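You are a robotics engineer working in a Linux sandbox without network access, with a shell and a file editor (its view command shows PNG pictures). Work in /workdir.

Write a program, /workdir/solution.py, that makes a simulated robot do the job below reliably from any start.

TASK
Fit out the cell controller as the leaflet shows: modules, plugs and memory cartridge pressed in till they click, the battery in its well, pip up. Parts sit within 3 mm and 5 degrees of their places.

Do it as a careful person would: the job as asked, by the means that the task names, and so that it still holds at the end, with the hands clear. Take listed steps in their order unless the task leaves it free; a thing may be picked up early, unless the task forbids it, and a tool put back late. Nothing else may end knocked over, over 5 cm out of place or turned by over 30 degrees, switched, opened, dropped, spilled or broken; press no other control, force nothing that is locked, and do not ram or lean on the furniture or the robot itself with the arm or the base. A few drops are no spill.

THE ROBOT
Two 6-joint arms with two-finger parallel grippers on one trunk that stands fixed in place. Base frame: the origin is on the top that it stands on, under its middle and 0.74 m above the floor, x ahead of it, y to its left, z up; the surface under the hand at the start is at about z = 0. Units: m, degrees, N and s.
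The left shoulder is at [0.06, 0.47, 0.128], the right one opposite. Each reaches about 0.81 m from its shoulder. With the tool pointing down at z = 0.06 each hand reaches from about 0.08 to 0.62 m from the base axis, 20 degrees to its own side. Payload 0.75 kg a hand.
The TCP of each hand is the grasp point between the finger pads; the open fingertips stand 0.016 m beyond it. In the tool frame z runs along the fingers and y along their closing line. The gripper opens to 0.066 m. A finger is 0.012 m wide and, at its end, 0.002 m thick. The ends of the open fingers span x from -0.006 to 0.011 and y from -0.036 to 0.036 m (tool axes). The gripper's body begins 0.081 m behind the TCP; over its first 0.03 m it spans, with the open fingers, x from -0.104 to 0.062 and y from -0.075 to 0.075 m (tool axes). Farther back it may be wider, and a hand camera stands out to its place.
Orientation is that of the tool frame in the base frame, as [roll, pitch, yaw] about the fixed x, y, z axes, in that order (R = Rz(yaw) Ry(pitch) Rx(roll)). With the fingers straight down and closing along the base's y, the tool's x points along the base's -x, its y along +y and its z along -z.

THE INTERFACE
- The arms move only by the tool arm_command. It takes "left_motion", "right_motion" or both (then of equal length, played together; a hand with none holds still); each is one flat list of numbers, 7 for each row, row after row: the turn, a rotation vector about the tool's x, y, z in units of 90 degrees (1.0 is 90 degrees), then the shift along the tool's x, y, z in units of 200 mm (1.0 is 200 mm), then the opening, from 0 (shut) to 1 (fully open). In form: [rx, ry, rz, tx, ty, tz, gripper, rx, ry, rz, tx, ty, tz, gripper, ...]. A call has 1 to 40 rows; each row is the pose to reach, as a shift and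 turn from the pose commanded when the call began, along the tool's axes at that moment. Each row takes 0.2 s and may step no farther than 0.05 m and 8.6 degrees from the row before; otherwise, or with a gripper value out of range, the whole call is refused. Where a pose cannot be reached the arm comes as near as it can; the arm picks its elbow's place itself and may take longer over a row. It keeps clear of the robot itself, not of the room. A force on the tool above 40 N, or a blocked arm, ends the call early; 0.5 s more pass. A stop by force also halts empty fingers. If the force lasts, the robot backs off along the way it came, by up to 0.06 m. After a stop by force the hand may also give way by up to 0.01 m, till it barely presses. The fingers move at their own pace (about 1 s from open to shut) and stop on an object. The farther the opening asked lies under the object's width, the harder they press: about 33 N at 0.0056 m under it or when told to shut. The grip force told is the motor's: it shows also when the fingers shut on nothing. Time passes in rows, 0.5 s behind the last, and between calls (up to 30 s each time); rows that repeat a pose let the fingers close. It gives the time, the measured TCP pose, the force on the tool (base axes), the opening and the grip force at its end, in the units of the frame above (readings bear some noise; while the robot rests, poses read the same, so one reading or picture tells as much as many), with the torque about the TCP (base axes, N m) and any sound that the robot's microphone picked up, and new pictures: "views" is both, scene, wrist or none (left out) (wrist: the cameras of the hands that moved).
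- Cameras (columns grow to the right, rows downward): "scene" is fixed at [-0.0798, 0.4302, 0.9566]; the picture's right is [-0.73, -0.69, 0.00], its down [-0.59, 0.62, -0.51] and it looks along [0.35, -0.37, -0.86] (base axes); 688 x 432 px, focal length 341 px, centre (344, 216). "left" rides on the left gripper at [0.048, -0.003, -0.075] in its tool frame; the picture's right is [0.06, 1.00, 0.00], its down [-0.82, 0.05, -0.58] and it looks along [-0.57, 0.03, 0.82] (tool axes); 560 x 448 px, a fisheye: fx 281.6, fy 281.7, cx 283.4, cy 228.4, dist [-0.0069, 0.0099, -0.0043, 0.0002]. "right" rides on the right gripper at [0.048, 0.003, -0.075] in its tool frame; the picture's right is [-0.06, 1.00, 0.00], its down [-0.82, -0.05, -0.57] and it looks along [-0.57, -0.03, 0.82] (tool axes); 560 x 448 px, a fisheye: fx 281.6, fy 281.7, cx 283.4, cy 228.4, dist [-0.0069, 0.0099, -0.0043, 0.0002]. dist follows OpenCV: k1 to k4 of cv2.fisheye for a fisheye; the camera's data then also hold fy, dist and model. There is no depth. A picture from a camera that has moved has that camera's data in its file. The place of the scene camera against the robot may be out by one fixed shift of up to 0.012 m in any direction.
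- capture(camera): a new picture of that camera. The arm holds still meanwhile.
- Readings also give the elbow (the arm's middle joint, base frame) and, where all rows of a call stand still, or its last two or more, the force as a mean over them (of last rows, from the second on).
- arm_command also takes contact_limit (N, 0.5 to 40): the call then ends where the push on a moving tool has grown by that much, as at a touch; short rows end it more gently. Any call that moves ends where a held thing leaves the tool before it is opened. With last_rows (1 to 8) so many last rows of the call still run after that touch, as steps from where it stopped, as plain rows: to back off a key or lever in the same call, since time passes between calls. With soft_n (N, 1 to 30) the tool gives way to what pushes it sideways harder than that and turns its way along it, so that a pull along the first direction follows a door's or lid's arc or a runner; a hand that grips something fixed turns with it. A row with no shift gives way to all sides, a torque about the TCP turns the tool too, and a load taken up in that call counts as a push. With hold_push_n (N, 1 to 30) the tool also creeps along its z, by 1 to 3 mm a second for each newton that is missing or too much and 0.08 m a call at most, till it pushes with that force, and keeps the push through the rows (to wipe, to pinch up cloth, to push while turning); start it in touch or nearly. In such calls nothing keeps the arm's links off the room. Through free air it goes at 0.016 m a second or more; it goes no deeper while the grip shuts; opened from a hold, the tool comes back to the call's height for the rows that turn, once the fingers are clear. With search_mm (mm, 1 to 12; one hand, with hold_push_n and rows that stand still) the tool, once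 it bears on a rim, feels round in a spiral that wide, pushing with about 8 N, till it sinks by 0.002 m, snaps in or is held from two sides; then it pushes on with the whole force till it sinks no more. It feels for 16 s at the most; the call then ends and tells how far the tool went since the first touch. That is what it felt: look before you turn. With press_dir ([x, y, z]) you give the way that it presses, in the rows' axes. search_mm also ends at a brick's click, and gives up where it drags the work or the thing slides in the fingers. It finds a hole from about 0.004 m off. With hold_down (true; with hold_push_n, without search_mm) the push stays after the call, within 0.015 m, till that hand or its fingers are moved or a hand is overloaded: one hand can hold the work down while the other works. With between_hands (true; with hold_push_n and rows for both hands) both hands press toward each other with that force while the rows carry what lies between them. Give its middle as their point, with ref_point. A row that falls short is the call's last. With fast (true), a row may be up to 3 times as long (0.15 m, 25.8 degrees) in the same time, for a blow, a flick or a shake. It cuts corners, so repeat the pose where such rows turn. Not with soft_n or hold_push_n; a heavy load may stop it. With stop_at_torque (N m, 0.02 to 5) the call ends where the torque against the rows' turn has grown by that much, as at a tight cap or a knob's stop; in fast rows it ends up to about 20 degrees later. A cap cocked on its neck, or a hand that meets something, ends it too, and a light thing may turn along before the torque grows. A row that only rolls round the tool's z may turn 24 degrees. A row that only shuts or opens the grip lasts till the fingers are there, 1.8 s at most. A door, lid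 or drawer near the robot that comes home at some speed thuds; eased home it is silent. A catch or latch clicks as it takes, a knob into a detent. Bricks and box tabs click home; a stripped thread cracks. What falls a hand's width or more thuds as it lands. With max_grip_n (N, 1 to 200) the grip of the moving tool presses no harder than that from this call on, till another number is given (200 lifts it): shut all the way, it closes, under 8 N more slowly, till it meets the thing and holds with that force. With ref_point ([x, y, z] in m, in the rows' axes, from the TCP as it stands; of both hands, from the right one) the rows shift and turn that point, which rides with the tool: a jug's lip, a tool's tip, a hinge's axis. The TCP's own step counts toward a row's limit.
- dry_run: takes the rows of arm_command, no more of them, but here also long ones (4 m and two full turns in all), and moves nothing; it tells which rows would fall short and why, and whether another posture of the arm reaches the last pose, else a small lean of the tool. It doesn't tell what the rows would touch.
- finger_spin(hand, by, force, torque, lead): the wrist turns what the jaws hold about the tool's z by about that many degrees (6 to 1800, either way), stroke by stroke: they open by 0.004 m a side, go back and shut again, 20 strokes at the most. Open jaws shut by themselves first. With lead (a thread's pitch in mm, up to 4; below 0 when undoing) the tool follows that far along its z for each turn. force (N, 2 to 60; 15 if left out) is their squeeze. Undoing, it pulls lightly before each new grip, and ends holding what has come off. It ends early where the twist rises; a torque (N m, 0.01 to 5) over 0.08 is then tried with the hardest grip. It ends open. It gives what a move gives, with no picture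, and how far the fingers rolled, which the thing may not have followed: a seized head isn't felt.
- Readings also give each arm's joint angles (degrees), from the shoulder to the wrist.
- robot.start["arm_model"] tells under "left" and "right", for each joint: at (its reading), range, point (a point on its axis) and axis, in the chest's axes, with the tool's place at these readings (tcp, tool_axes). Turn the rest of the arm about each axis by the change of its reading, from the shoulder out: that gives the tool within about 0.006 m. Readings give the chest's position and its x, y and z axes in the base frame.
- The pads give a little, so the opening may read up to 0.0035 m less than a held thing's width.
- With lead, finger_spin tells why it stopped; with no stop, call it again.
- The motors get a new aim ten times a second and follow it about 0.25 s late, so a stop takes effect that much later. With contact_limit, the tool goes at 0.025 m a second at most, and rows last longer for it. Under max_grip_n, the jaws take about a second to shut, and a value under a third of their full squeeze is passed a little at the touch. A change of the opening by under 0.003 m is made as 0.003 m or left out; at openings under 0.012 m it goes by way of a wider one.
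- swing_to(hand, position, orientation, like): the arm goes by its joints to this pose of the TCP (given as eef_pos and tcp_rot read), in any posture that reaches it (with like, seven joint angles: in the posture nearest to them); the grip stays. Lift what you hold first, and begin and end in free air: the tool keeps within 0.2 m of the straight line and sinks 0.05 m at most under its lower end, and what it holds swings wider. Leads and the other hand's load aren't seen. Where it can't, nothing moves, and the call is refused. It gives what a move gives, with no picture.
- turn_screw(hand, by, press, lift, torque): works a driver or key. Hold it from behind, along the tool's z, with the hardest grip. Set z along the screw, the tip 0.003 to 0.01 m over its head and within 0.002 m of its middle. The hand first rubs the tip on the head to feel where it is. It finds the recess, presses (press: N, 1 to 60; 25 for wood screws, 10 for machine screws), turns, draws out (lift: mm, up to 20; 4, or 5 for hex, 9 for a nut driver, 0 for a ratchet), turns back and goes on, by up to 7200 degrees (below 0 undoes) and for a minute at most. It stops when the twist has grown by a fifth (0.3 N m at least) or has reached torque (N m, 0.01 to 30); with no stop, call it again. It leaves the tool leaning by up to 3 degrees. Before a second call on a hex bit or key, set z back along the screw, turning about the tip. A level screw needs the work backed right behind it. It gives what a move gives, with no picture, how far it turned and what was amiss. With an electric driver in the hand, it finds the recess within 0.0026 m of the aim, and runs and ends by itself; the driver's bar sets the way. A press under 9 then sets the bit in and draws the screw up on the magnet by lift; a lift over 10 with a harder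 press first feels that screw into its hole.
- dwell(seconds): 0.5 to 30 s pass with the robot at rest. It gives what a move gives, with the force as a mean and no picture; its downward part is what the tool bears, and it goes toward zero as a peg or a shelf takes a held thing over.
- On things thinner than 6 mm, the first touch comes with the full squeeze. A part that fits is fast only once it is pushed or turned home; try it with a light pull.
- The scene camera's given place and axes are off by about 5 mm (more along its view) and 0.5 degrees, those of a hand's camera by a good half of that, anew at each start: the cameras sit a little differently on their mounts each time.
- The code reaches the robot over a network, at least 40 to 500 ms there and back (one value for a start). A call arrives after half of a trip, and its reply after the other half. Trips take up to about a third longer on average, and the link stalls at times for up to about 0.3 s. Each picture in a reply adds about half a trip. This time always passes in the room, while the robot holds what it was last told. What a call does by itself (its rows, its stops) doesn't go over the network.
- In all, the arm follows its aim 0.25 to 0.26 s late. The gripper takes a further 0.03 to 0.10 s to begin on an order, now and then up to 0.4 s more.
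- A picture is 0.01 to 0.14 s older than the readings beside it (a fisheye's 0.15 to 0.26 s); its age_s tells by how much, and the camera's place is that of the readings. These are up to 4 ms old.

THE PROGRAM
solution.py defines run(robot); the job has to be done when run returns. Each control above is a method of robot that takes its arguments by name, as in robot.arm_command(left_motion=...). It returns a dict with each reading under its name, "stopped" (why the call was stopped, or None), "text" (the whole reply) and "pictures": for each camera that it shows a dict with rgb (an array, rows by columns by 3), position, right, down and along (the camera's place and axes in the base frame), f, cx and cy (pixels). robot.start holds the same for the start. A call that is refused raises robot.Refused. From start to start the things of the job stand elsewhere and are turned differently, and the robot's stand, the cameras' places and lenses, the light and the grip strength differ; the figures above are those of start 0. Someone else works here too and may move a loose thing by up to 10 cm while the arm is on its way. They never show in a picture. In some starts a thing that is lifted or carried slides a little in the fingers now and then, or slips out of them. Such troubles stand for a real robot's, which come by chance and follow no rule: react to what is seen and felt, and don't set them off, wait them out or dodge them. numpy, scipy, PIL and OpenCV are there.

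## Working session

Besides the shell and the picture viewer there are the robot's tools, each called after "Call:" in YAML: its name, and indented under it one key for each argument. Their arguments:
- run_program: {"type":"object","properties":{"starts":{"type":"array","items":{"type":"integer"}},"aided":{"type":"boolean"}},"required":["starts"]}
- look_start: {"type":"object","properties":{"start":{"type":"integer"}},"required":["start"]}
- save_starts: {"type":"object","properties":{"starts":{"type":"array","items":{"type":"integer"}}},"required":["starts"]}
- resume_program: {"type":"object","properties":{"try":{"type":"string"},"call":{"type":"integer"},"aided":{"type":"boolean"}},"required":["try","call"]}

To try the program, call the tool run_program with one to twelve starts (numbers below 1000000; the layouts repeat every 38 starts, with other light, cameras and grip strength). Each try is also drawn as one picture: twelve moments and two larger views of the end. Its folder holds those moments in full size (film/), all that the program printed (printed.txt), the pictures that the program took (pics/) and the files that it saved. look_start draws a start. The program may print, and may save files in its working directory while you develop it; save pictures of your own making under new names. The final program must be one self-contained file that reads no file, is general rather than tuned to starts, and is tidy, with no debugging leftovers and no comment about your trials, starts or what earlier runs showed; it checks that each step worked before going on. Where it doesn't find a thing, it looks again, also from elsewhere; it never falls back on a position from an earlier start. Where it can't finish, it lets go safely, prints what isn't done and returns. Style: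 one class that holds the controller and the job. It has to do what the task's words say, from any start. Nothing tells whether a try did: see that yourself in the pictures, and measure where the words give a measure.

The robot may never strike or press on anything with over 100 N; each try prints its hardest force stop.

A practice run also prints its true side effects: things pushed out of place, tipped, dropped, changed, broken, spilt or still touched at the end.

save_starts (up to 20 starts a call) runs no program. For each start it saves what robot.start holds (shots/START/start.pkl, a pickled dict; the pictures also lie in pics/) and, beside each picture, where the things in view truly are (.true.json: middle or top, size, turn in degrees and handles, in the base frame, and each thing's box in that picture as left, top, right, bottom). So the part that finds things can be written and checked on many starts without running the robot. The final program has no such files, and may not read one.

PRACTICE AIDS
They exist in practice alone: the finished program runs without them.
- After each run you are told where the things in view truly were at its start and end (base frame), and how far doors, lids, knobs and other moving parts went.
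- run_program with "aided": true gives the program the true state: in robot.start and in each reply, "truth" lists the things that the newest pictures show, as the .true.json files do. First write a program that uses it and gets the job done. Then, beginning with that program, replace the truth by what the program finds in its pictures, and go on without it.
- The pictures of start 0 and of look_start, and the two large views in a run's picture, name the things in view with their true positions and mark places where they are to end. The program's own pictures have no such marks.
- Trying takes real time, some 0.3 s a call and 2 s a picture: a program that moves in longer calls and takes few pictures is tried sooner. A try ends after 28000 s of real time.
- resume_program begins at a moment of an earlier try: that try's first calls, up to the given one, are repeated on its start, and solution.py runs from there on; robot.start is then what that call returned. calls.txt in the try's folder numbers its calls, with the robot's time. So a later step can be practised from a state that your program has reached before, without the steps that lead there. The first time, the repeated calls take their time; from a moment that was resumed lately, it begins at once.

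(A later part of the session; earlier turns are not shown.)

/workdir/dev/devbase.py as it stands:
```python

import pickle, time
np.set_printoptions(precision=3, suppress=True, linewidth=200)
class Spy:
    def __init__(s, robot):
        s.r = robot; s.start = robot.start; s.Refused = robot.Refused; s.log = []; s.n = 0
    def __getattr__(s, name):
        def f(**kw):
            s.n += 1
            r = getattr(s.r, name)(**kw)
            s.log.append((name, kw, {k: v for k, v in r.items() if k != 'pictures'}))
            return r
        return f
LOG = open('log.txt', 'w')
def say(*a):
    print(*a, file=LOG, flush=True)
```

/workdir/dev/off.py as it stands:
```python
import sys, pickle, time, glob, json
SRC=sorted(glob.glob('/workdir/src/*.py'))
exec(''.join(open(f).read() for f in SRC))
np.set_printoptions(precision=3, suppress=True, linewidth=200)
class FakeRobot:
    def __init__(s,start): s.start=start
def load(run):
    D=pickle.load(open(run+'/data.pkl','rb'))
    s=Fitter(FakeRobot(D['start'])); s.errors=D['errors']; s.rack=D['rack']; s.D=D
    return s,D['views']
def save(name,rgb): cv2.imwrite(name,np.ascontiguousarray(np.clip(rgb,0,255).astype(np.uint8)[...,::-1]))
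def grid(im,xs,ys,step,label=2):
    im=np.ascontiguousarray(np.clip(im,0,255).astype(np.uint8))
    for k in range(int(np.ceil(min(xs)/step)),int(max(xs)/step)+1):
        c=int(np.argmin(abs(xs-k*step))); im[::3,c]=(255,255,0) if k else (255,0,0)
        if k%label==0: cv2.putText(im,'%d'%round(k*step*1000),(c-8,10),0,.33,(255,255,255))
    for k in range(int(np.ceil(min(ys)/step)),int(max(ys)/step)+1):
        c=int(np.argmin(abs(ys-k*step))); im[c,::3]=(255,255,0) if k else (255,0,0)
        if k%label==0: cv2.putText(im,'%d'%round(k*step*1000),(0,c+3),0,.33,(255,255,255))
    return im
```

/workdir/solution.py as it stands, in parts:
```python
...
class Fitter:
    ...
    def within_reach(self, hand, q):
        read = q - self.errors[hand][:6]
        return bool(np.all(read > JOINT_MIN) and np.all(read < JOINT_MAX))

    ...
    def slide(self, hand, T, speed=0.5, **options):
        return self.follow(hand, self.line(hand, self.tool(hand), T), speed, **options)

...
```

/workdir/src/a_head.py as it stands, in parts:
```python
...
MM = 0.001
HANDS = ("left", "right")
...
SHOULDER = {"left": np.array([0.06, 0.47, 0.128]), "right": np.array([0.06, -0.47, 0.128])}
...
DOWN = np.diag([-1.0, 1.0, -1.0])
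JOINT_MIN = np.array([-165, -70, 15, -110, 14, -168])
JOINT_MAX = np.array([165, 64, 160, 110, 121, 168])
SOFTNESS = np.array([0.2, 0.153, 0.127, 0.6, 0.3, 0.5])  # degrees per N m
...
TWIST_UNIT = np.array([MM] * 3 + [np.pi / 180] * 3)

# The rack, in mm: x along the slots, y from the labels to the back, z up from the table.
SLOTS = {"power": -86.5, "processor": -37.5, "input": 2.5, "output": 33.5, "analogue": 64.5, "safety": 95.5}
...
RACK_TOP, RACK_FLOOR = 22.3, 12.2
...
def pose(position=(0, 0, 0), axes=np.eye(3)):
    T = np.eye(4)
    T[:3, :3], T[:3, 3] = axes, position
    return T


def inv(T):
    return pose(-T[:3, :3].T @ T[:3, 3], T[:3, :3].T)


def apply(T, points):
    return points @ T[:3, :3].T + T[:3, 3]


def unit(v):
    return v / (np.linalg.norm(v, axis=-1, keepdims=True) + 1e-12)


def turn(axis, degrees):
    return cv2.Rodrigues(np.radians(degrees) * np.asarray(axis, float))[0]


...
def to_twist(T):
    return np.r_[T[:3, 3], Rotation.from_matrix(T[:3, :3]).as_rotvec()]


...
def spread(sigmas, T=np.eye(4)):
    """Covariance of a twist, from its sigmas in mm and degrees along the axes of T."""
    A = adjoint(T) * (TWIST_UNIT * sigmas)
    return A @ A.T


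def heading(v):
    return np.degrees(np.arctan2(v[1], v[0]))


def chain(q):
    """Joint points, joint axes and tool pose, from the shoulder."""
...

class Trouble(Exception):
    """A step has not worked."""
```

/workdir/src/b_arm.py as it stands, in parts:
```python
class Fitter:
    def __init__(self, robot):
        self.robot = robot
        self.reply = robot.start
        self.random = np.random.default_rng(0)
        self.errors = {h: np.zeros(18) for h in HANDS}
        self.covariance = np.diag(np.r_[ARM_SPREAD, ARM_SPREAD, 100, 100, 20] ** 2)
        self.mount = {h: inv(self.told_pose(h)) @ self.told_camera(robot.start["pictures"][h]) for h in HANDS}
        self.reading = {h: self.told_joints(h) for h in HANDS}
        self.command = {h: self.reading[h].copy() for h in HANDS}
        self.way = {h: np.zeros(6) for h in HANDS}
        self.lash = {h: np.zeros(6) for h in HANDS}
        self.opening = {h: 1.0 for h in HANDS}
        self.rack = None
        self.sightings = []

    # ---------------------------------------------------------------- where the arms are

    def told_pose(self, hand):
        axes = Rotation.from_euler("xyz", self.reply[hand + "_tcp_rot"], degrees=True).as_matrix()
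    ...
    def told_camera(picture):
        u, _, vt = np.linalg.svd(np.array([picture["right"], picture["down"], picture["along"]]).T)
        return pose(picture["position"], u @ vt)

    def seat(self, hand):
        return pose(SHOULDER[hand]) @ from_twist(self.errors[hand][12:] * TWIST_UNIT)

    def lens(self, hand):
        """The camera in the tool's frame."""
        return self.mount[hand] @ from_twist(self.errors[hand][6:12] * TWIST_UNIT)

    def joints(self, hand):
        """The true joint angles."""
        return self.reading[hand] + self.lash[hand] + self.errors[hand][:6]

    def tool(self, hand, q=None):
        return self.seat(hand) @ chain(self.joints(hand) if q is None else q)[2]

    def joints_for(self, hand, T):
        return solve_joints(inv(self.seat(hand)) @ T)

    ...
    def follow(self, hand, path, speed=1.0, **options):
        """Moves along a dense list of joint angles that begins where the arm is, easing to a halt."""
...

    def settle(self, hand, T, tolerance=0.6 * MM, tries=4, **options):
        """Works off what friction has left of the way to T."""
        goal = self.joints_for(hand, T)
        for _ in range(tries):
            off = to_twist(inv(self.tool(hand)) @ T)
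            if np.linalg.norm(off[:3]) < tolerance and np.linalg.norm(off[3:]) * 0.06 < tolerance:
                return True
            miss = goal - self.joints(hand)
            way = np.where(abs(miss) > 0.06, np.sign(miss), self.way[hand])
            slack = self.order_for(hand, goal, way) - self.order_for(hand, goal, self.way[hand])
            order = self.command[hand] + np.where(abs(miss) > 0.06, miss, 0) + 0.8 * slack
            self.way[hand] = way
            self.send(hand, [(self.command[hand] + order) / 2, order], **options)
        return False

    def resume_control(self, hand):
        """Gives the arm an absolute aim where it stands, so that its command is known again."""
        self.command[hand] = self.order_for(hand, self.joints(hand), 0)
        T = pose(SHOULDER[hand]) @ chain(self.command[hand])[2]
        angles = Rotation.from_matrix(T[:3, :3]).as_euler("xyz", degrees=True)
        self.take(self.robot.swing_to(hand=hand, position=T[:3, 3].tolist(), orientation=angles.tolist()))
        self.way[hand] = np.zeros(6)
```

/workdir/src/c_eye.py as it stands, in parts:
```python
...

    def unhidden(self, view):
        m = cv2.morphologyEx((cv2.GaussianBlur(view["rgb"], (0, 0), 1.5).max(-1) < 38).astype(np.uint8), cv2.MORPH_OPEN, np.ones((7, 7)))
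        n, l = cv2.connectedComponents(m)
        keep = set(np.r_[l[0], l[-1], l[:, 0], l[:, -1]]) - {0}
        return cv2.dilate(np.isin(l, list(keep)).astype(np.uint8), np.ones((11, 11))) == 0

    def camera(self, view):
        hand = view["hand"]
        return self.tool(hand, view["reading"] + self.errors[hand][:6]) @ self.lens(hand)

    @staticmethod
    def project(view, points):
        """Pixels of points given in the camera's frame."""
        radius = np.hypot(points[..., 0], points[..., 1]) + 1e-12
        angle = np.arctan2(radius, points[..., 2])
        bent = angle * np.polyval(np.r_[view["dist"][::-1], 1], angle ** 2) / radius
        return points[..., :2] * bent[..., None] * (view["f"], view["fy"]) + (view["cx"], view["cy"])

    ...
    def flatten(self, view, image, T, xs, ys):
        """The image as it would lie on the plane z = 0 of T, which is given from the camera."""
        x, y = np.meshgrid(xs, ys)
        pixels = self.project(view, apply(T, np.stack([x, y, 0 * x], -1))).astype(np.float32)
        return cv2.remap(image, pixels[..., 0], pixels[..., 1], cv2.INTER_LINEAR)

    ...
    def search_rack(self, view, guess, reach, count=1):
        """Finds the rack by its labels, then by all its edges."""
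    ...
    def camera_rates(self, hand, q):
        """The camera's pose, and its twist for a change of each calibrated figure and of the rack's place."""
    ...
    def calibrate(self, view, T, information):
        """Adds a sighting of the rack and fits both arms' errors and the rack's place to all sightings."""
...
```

View /workdir/tmp/m.png

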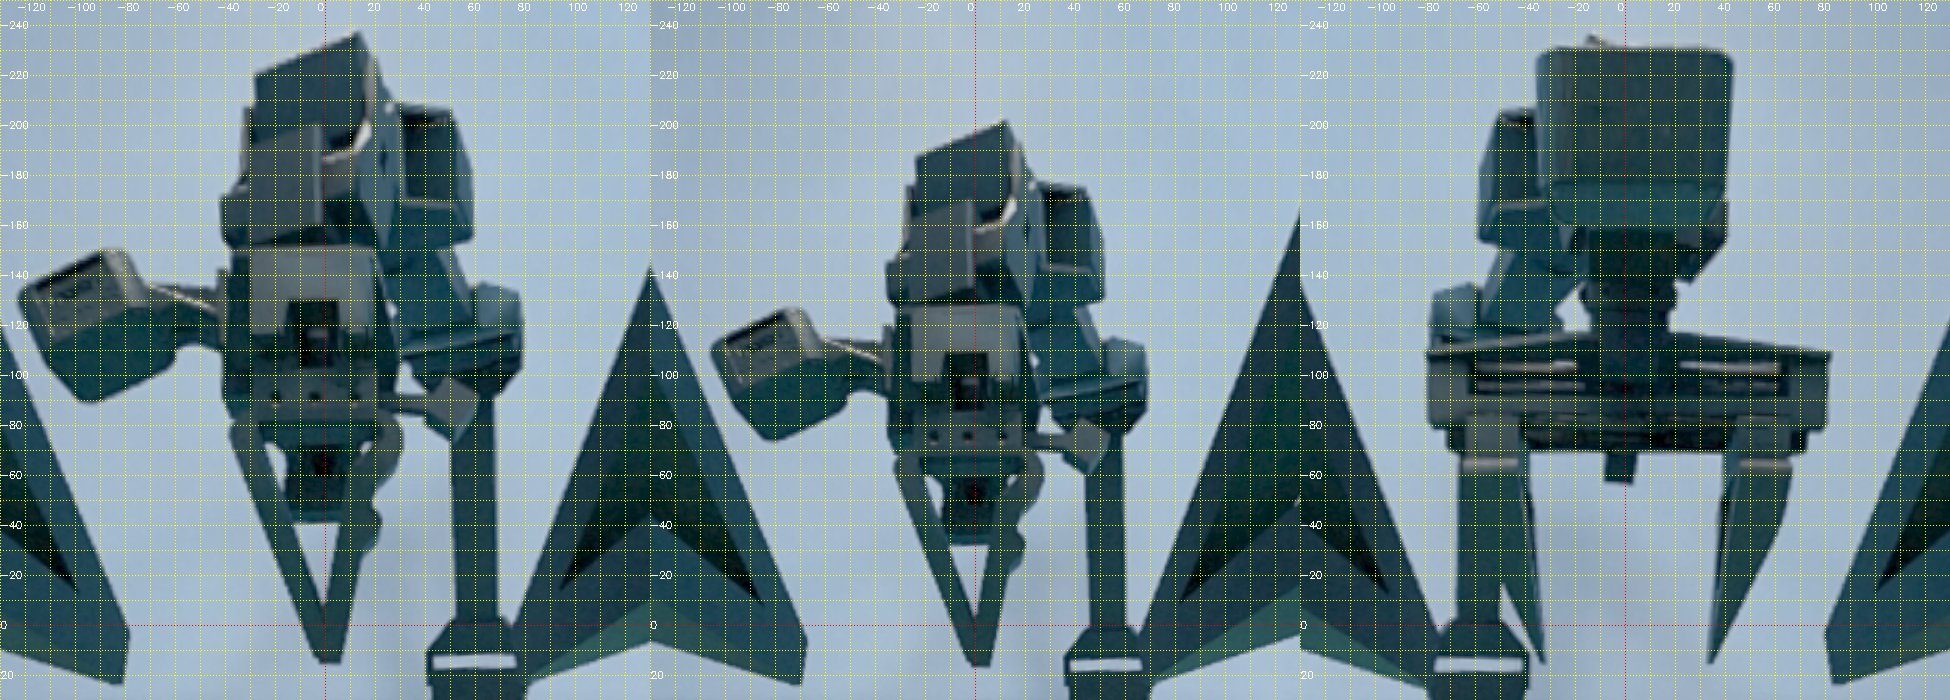

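```bash
cd /workdir; python3 - <<'E'
exec(open('dev/off.py').read())
s,V=load('runs/008_start1')
xs=np.arange(-.3,.95,.0015); ys=np.arange(.85,-.85,-.0015)
acc=[]
for v in V:
    if v['tag'] in('fingers',): continue
    T=inv(s.camera(v)); m=s.unhidden(v).astype(np.float32)
    im=s.flatten(v,v['rgb'].astype(np.float32),T,xs,ys); k=s.flatten(v,m,T,xs,ys)
    im[k<.9]=np.nan; acc.append(im.astype(np.float16))
import warnings; warnings.simplefilter('ignore')
im=np.nan_to_num(np.concatenate([np.nanmedian(np.array([a[i:i+100] for a in acc],np.float32),0) for i in range(0,len(ys),100)]))
a=grid(im,xs,ys,.1,1)
# scene cameras of other starts
out=[]
for k in (0,5,8,17,22,35):
    st=pickle.load(open(f'shots/{k}/start.pkl','rb')); p=st['pictures']['scene']; T=inv(Fitter.told_camera(p))
    x,y=np.meshgrid(xs[::2],ys[::2]); P=apply(T,np.stack([x,y,0*x],-1)); uv=(P[...,:2]/np.maximum(P[...,2:],1e-3)*p['f']+(p['cx'],p['cy'])).astype(np.float32)
    out.append(grid(cv2.remap(p['rgb'],uv[...,0],uv[...,1],1),xs[::2],ys[::2],.2,1))
b=np.vstack([np.hstack(out[:3]),np.hstack(out[3:])])
save('tmp/m.png',np.hstack([a[:1134],b[:1134]]))
E
```

```text
(no output)
```

View /workdir/tmp/m.png

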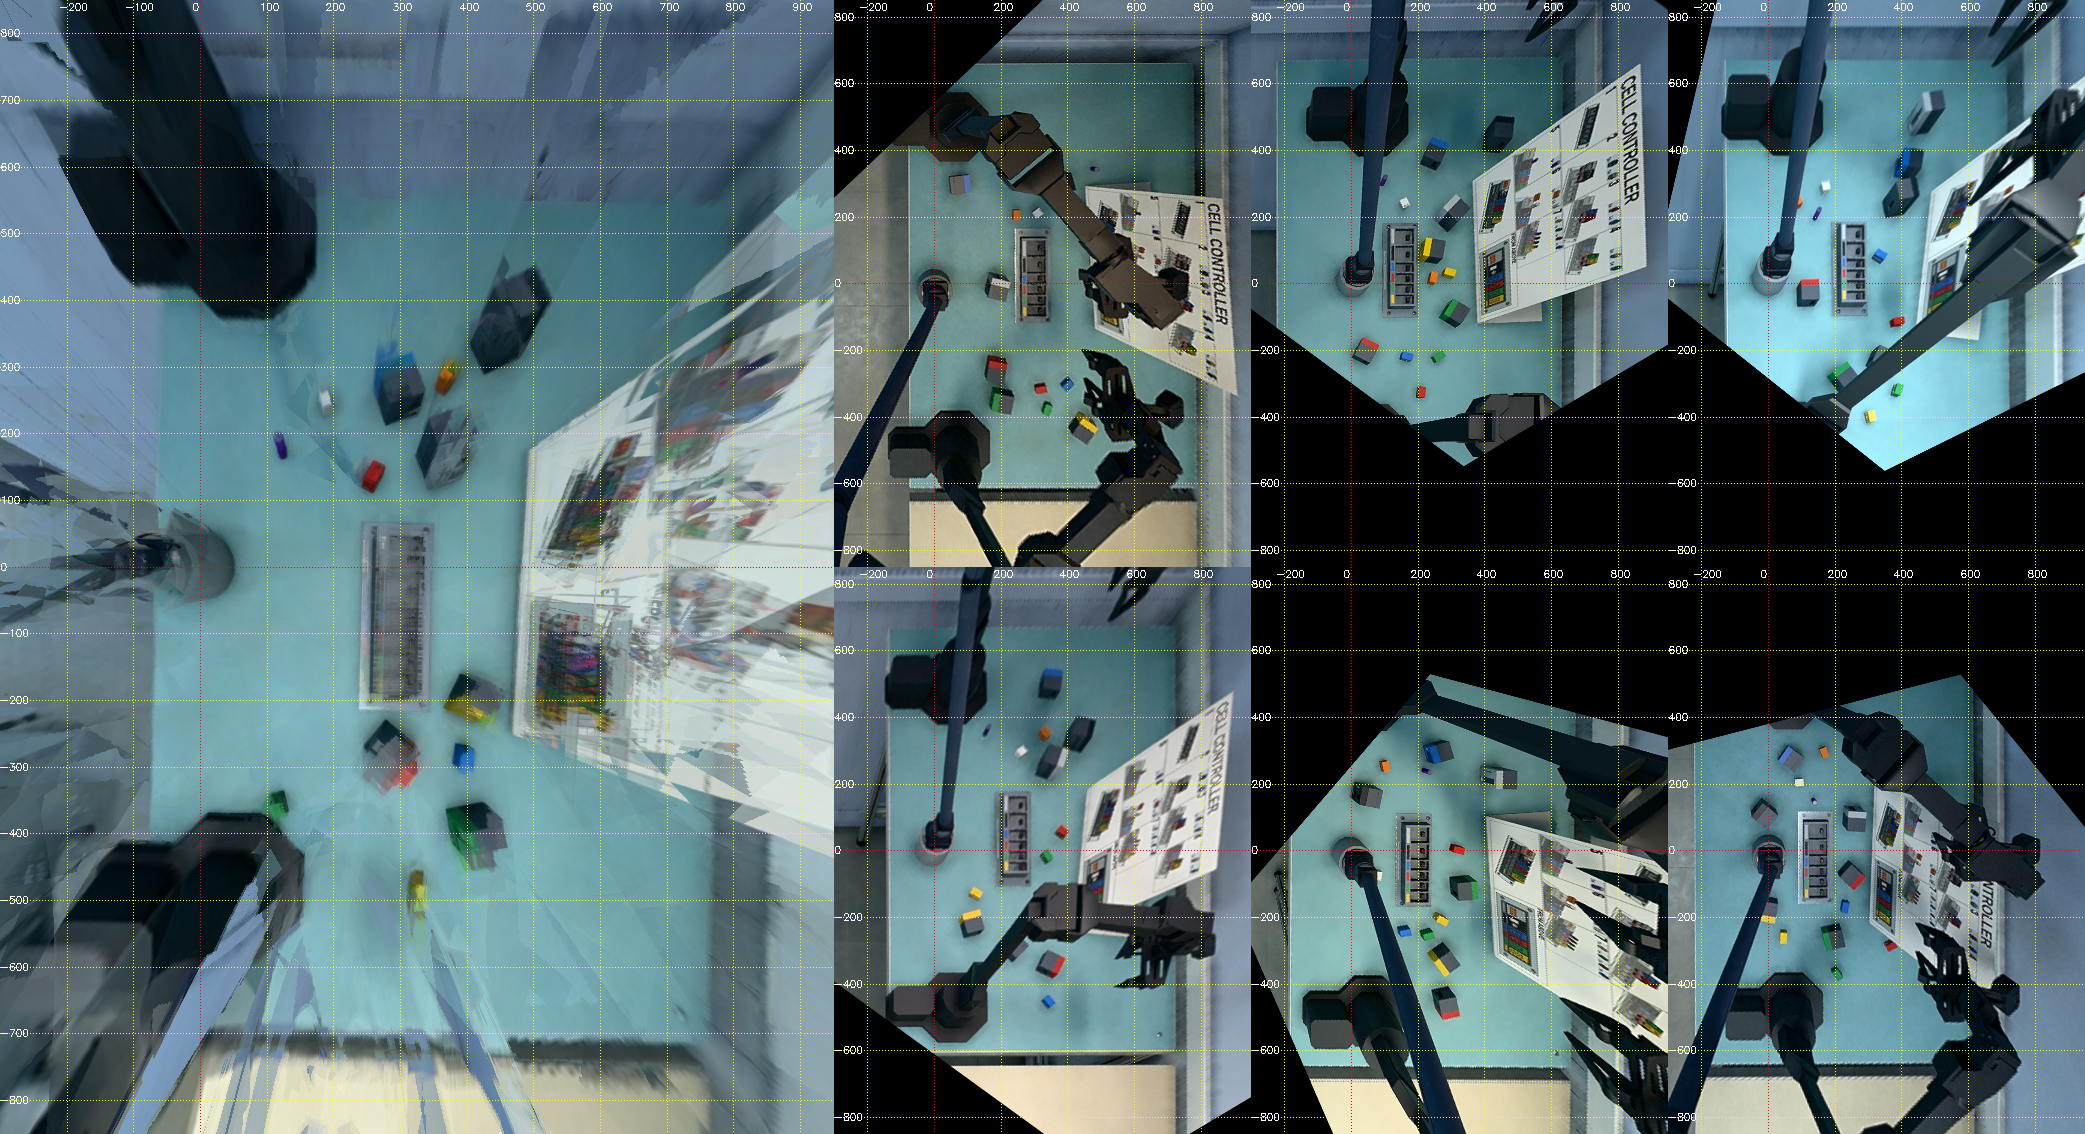

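```bash
cd /workdir; python3 - <<'E'
import re
a=open('src/a_head.py').read()
a=a.replace('''JOINT_MIN = np.array([-165, -70, 15, -110, 14, -168])
JOINT_MAX = np.array([165, 64, 160, 110, 121, 168])''','''JOINT_MIN = np.array([-165, -80, 15, -115, 14, -168])
JOINT_MAX = np.array([165, 65, 170, 115, 121, 168])''')
a=a.replace('''# The rack, in mm:''','''# The hand, in mm along the tool's axes. A finger's sections: z, x from, x to, y from, y to (beyond its pad).
FINGER = np.array([(16, -3, 6.5, 0, 2.5), (0, -8.5, 9, 0.5, 10), (-20, -15, 15, 2, 19), (-35, -21, 21, 3, 25),
                   (-55, -29, 25, 4, 30), (-80, -35, 28, 5, 31)], float)
# The rest: outline in x and z, half its width in y, and how densely it is sampled.
HAND_BODY = (([(-36, -80), (26, -80), (26, -112), (-36, -112)], 75, 14),
             ([(-36, -105), (-55, -100), (-86, -82), (-113, -122), (-80, -142), (-36, -128)], 23, 12),
             ([(26, -84), (40, -78), (52, -73), (62, -88), (46, -96), (26, -91)], 9, 10),
             ([(-40, -112), (32, -112), (32, -235), (-40, -235)], 38, 26))

# The parts: size in mm when upright, with the longer side along y; colour; height of the coloured cap.
PARTS = {"power module": ((44, 52, 58), "light", 16), "processor module": ((44, 52, 58), "dark", 16),
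         "input module": ((26, 52, 58), "blue", 16), "output module": ((26, 52, 58), "red", 16),
         "analogue module": ((26, 52, 58), "green", 16), "safety module": ((26, 52, 58), "yellow", 16),
         "backup battery": ((14, 14, 25), "purple", 25), "orange supply plug": ((14, 30, 20), "orange", 20),
         "memory cartridge": ((12, 22, 26), "white", 26), "blue terminal plug": ((14, 32, 20), "blue", 20),
         "red terminal plug": ((14, 32, 20), "red", 20), "green terminal plug": ((14, 32, 20), "green", 20),
         "yellow terminal plug": ((14, 32, 20), "yellow", 20)}
HALF = {name: np.array(part[0]) * MM / 2 for name, part in PARTS.items()}
CORNERS = np.array([(x, y, z) for x in (-1, 1) for y in (-1, 1) for z in (-1, 1)], float)

# The rack, in mm:''')
a=a.replace('''class Trouble(''','''def resampled(points, step):
    """Points along a polyline, no farther apart than step."""
    points = np.asarray(points, float)
    runs = [np.linspace(a, b, int(np.ceil(np.linalg.norm(b - a) / step)), endpoint=False) for a, b in zip(points, points[1:])]
    return np.vstack(runs + [points[-1:]])


class Trouble(''')
open('src/a_head.py','w').write(a)
b=open('src/b_arm.py').read()
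b=b[:b.index('    def settle(')]+b[b.index('    def resume_control('):]
b=b.replace('''        self.rack = None
''','''        self.rack = None
        self.leaflet = None
        self.where = {}
        self.held = {h: None for h in HANDS}
        self.finger_points, self.body_points = self.hand_model()
''')
b+='''    # ---------------------------------------------------------------- keeping clear

    @staticmethod
    def hand_model():
        sections = resampled(FINGER, 9)
        finger = [(x, y, z) for z, x0, x1, y0, y1 in sections for y in (y0, y1) for x in np.linspace(x0, x1, 2 + int((x1 - x0) / 14))]
        body = [(x, y, z) for profile, half, step in HAND_BODY for x, z in resampled(profile + profile[:1], step)
                for y in np.linspace(-half, half, 2 + int(2 * half / step))]
        return np.array(finger) * MM, np.array(body) * MM

    def fingers(self, width):
        one = self.finger_points + width / 2 * Y
        return one, one * (1, -1, 1)

    def obstacles(self, hand, ignore=()):
        """What the hand has to keep clear of, as prisms: inverse poses, half sizes and corner radii."""
        prisms = [(pose(), (0, 0, 0.055), 0.052), (pose(), (0, 0, 0.125), 0.042), (pose(), (0, 0, 1), 0.026)]
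        for side in HANDS:
            foot = pose(SHOULDER[side] * (1, 1, 0))
            prisms += [(foot, (0, 0, 0.022), 0.103), (foot, (0, 0, 0.17), 0.066)]
        other = HANDS[hand == "left"]
        prisms.append((self.tool(other) @ pose((-0.025, 0, -0.11)), (0.09, 0.078, 0.13), 0))
        if self.rack is not None:
            prisms += [(self.rack @ pose((0, -0.004, 0)), (0.116, 0.038, RACK_TOP * MM), 0),
                       (self.rack @ pose((0, -0.0025, 0)), (0.14, 0.053, 0.005), 0),
                       (pose(self.rack[:3, 3] + 0.88 * Y), (2, 0.2, 1), 0), (pose(self.rack[:3, 3] + 0.75 * X), (0.2, 2, 1), 0)]
        if self.leaflet is not None:
            prisms += [(self.leaflet @ pose((0, side * 0.028, 0.125), turn(X, side * 20)), (0.215, 0.024, 0.145), 0)
                       for side in (-1, 1)]
        prisms += [(T, HALF[name], 0) for name, T in self.where.items() if name not in ignore]
        return np.array([inv(p[0]) for p in prisms]), np.array([p[1] for p in prisms]), np.array([p[2] for p in prisms])

    def clearance(self, hand, q, obstacles, width=0.066, load=None):
        """How much nearer the arm could come to anything; load: points of a held part in the tool's frame."""
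        points, _, T = chain(q)
        local = np.vstack([*self.fingers(width), self.body_points] + ([] if load is None else [load]))
        margin = np.clip(0.0015 + 0.05 * (0.016 - local[:, 2]), 0.0015, 0.006)
        local = apply(T, local)
        upper = unit(points[2])
        folded = np.linalg.norm(local - np.outer(np.clip(local @ upper, 0, 0.26), upper), axis=1).min() - 0.04
        cloud = apply(self.seat(hand), np.vstack([local, np.linspace(points[4], points[2], 10)]))
        margin = np.r_[margin, [0.04] * 10]
        places, halves, radii = obstacles
        middle = apply(self.seat(hand) @ T, -0.1 * Z)
        near = np.linalg.norm(np.maximum(abs(places[:, :3, :3] @ middle + places[:, :3, 3]) - halves, 0), axis=1) - radii
        near = (near < 0.21) | (halves[:, 2] > 0.1)
        beyond = np.maximum(abs(places[near, :3, :3] @ cloud.T + places[near, :3, 3:]) - halves[near, :, None], 0)
        across = np.maximum(np.hypot(beyond[:, 0], beyond[:, 1]) - radii[near, None], 0)
        gaps = np.minimum(np.hypot(across, beyond[:, 2]).min(0), cloud[:, 2])
        return min((gaps - margin).min(), folded)

    def load(self, hand):
        if self.held[hand] is None:
            return None
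        name, T = self.held[hand]
        return apply(T, np.array([(x, y, z) for x in (-1, 0, 1) for y in (-1, -0.5, 0, 0.5, 1) for z in (-1, 0, 1)]) * HALF[name])

    def route(self, hand, start, goal, obstacles, width=0.066, load=None):
        """A clear way between two sets of joint angles: direct, or else over the top."""
        ends = [self.clearance(hand, q, obstacles, width, load) for q in (start, goal)]
        poses = self.tool(hand, start), self.tool(hand, goal)
        for rise, pull in ((0, 0), (0.03, 0), (0.07, 0), (0.07, 0.3), (0.14, 0.3), (0.2, 0.6), (0.28, 0.8), (0.33, 0.3)):
            vias = [start]
            for T in poses:
                top = min(max(p[2, 3] for p in poses) + rise, 0.36)
                lifted = pose(np.array([pull * (0.24 - T[0, 3]), 0, top - T[2, 3]]) * bool(rise)) @ T
                vias.append(np.clip(self.joints_for(hand, lifted), JOINT_MIN + self.errors[hand][:6], JOINT_MAX + self.errors[hand][:6]))
            path = resampled(np.array(vias + [goal]) * (1, 1, 1, 0.6, 0.6, 0.3), 2.0) / (1, 1, 1, 0.6, 0.6, 0.3)
            count = np.arange(len(path))
            wanted = np.minimum(0.02, np.minimum(ends[0] + 0.002 * count, ends[1] + 0.002 * count[::-1]) - 0.002)
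            if all(self.clearance(hand, path[i], obstacles, width, load) > wanted[i] for i in self.random.permutation(count)):
                return path
        return None

    def travel(self, hand, T, **options):
        path = self.route(hand, self.joints(hand), self.joints_for(hand, T), self.obstacles(hand),
                          max(0.066 * self.opening[hand], self.reply[hand + "_grip_width"]), self.load(hand))
        if path is None:
            raise Trouble("no clear way")
        return self.follow(hand, path, **options)

'''
open('src/b_arm.py','w').write(b)
c=open('src/c_eye.py').read()
c=c[:c.index('    def unhidden(')]+'''    def unhidden(self, view):
        """The pixels that show the room and not the hand."""
        mask = np.zeros(view["rgb"].shape[:2], np.uint8)
        cv2.circle(mask, (int(view["cx"]), int(view["cy"])), int(1.03 * view["f"]), 1, -1)
        mask[:4] = mask[-20:] = mask[:, :4] = mask[:, -4:] = 0
        back = inv(self.lens(view["hand"]))
        rim = 3 + int(view["f"] / 0.09 * np.sqrt(self.covariance[7, 7] + self.covariance[25, 25]) * MM / 2)
        for finger in self.fingers(view["width"]):
            for z in np.unique(finger[:, 2]):
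                pixels = self.project(view, apply(back, finger[abs(finger[:, 2] - z) < 0.009]))
                hull = cv2.convexHull(np.int32(pixels))
                cv2.fillConvexPoly(mask, hull, 0)
                cv2.polylines(mask, [hull], True, 0, 2 * rim)
        return mask > 0

'''+c[c.index('    def camera(self'):]
open('src/c_eye.py','w').write(c)
E
python3 - <<'E'
exec(open('dev/off.py').read())
s,V=load('runs/008_start1'); s.covariance*=.01
print(len(s.finger_points),len(s.body_points))
ims=[]
for v in [v for v in V if v['tag']=='fingers'][:6:2]+[V[-10]]+[v for v in V if v['tag']=='hand'][:2]:
    t=time.time(); m=s.unhidden(v); print(time.time()-t,v['width']); im=255*(v['rgb']/255.)**.6
    im[cv2.morphologyEx(m.astype(np.uint8),cv2.MORPH_GRADIENT,np.ones((2,2)))>0]=(255,255,0); ims.append(im[::-1,::-1])
save('tmp/m.png',np.vstack([np.hstack(ims[:3]),np.hstack(ims[3:])]))
o=s.obstacles('left'); t=time.time()
for i in range(100): c=s.clearance('left',s.joints('left'),o)
print(c,time.time()-t)
E
```

```text
132 416
0.003182649612426758 0.0659
0.0030260086059570312 0.04
0.002532482147216797 0.013
0.002663135528564453 0.0
0.002635955810546875 0.0659
0.002678394317626953 0.0659
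0.14154674074346552 0.08953475952148438
```

View /workdir/tmp/m.png

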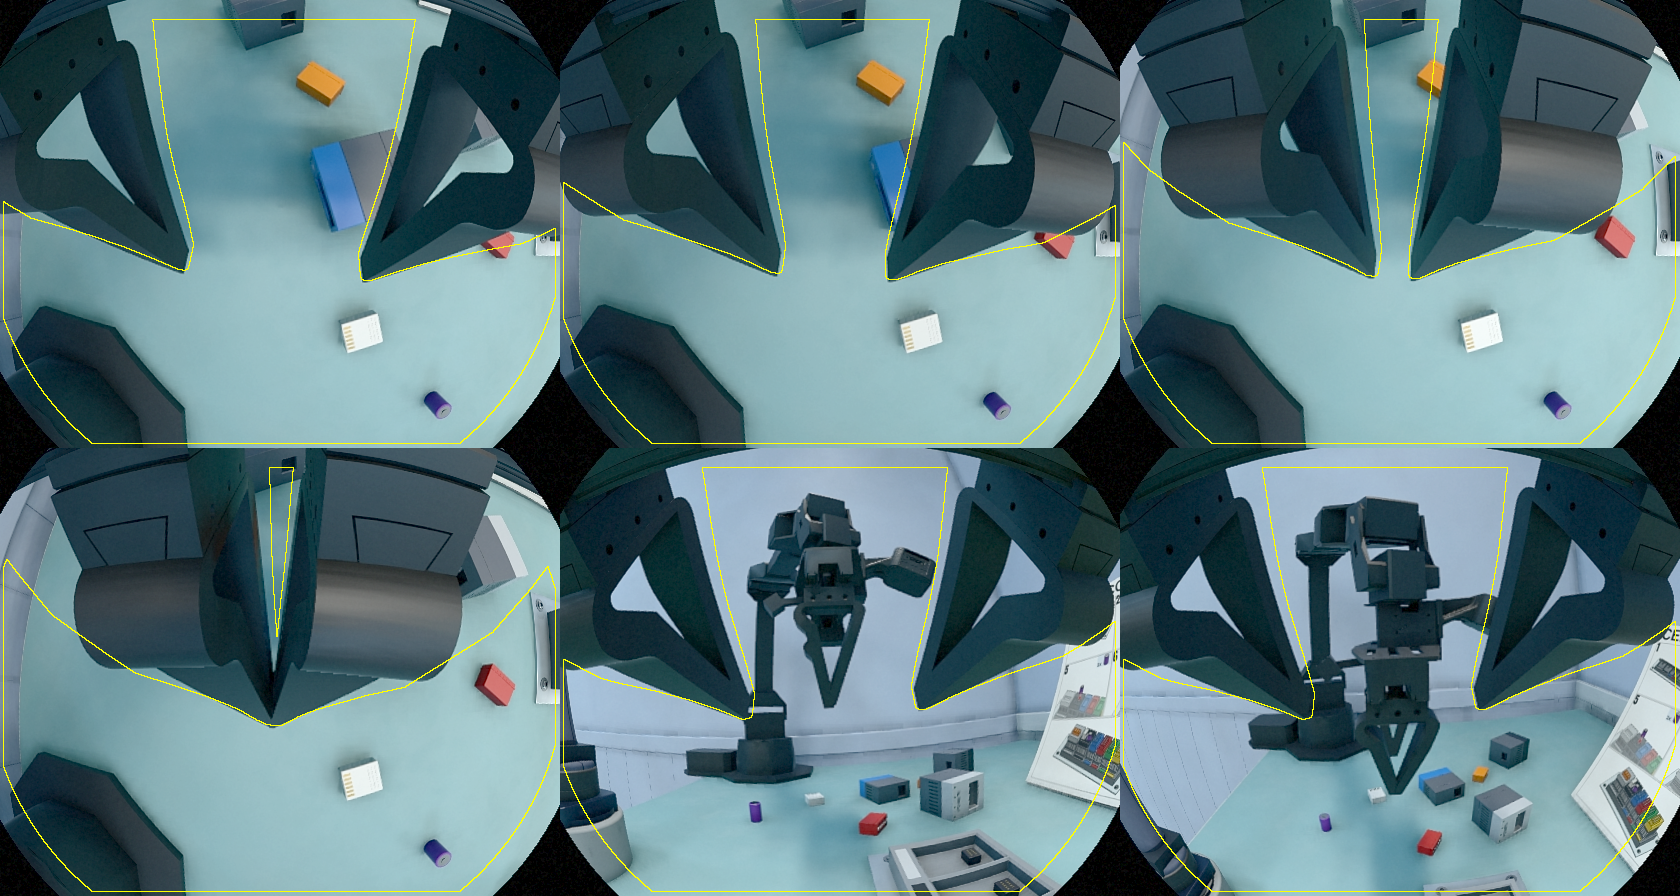

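```bash
cd /workdir; sed -i 's/FINGER = np.array(\[(16, -3, 6.5, 0, 2.5)/FINGER = np.array([(16.5, -3, 6.5, 0, 2.5)/; s/(-35, -21, 21, 3, 25),/(-35, -21, 22, 3, 26),/; s/(-55, -29, 25, 4, 30), (-80, -35, 28, 5, 31)/(-52, -28, 29, 4, 33), (-80, -35, 28, 5, 33)/' src/a_head.py; sed -i 's/int(1.03 \* view/int(1.06 * view/' src/c_eye.py
cat > dev/e6.py <<'E'
class Exp(Fitter):
    def picture(s, hand, tag=''):
        v = Fitter.picture(s, hand)
        s.views.append(dict({k: x for k, x in v.items() if k not in ('smooth', 'open')}, tag=tag, n=s.robot.n, truth=s.robot.log[-1][2].get('truth'), held=s.held[hand], where=dict(s.where)))
        return v
    def down(s, p, yaw=0, pitch=0):
        return pose(p, turn(Z, yaw) @ turn(Y, -pitch) @ DOWN)
    def park(s, h):
        s.travel(h, s.down([0.25, SHOULDER[h][1], 0.25], 0))
    def aimed(s, h, target, dist, lean, az, spin, ray=(-0.2, 0, 0.98)):
        R = turn(Z, az) @ turn(Y, -lean) @ turn(Z, spin) @ DOWN
        d = R @ unit(np.array(ray))
        return pose(target - dist * d - R @ s.lens(h)[:3, 3], R)
    def best(s, h, poses, value, gap=0.02):
        obs = s.obstacles(h); now = s.joints(h); c = []
        for T in poses:
            q = s.joints_for(h, T)
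            if s.within_reach(h, q): c.append((value(q) - abs(q - now).max() / 100, q))
        for val, q in sorted(c, key=lambda x: -x[0]):
            if s.clearance(h, q, obs) > gap:
                path = s.route(h, now, q, obs)
                if path is not None:
                    s.follow(h, path, views='wrist')
                    if s.reply['stopped']: say('STOP', s.reply['text'][:300]); s.resume_control(h)
                    return True
        say('no view'); return False
    def calib(s, h, n):
        r = s.random.uniform
        for i in range(n):
            def gain(q):
                cam, J = s.camera_rates(h, q)
                return np.linalg.slogdet(np.eye(6) + np.linalg.inv(spread([.7, .7, .7, .2, .2, .2])) @ J @ s.covariance @ J.T)[1]
            s.best(h, [s.aimed(h, apply(s.rack, np.array([0.03, -0.01, 0.02])), r(0.18, 0.3), r(0, 40), r(-180, 180), r(-180, 180), (r(-.2, 0.1), r(-.15, .15), 1)) for _ in range(300)], gain, 0.035)
            v = s.picture(h, 'cal'); t = time.process_time()
            g = inv(s.camera(v)) @ s.rack
            T, I, sc = s.search_rack(v, g, 0.05)
            if sc > 0.5: s.calibrate(v, T, I)
            say('cal', h, 'score %.2f' % sc, None if T is None else to_twist(T @ inv(g)) / TWIST_UNIT, s.errors[h][:9], '%.2f' % (time.process_time() - t), s.reply['t'], s.reply['stopped'])
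    def setup(s, n=7):
        s.views = []
        s.TR = {t['name']: t for t in s.robot.start['truth']}
        for h in HANDS:
            s.resume_control(h)
        for h in HANDS:
            T = s.tool(h); T[0, 3] = 0.25; T[2, 3] = 0.27
            s.slide(h, T, 1.0)
        s.park('right')
        s.travel('left', s.down([0.2, 0.1, 0.24], 0, 8), views='wrist')
        v = s.picture('left', 'first'); cam = s.camera(v)
        s.TR.update({t['name']: t for t in s.reply['truth']})
        lf = s.TR['leaflet']; s.leaflet = pose(np.array(lf['centre']) * (1, 1, 0), turn(Z, lf['yaw']))
        T, I, sc = s.search_rack(v, inv(cam) @ pose([0.24, 0, 0], turn(Z, -90)), 0.16, 3)
        W = cam @ T; s.rack = pose([W[0, 3], W[1, 3], 0], turn(Z, heading(W[:3, 0])))
        s.calibrate(v, T, I); say('first', sc, s.rack[:2, 3], heading(s.rack[:3, 0]))
        s.calib('left', n); s.park('left'); s.calib('right', n)
        print('rack', s.rack[:2, 3], round(heading(s.rack[:3, 0]), 1), len(s.sightings), s.reply['t'])
    def dump(s):
        pickle.dump(dict(views=s.views, errors=s.errors, rack=s.rack, mount=s.mount, log=s.robot.log, TR=s.TR, start=s.robot.start, cov=s.covariance), open('data.pkl', 'wb'))
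E
cat > dev/e6run.py <<'E'
def run(robot):
    s = Exp(Spy(robot)); r = s.random.uniform
    try:
        s.setup()
        for h, sg in (('right', -1), ('left', 1)):
            for p in ((0.12, 0.22), (0.38, 0.15), (0.48, 0.42), (0.25, 0.42)):
                s.best(h, [s.aimed(h, np.array([p[0], p[1] * sg, 0]), r(0.33, 0.38), r(0, 20), r(-180, 180), r(-180, 180), (-.1, 0, 1)) for _ in range(100)], lambda q: 0)
                s.picture(h, 'survey')
            for l in s.robot.log: s.TR.update({t['name']: t for t in l[2].get('truth') or []})
            for n, t in s.TR.items():
                if n in PARTS: s.where[n] = pose(t['centre'], turn(Z, t['yaw']) @ turn(Y, -t['tilt']))
            todo = [n for n in s.where if s.where[n][1, 3] * sg > 0]
            while todo:
                n = min(todo, key=lambda n: np.linalg.norm(s.where[n][:3, 3] - s.tool(h)[:3, 3])); todo.remove(n)
                for k in range(1 if 'module' in n or 'battery' in n else 2):
                    az0 = r(-180, 180) if k == 0 else az0 + 180
                    if s.best(h, [s.aimed(h, s.where[n][:3, 3], r(0.14, 0.2), r(0, 35), az0 + r(-25, 25), r(-60, 60), (r(-.45, 0), 0, 1)) for _ in range(150)], lambda q: 0, 0.012):
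                        s.picture(h, n)
            s.park(h)
    finally:
        s.dump()
E
cat src/*.py dev/devbase.py dev/e6.py dev/e6run.py > solution.py
```

```text
(no output)
```

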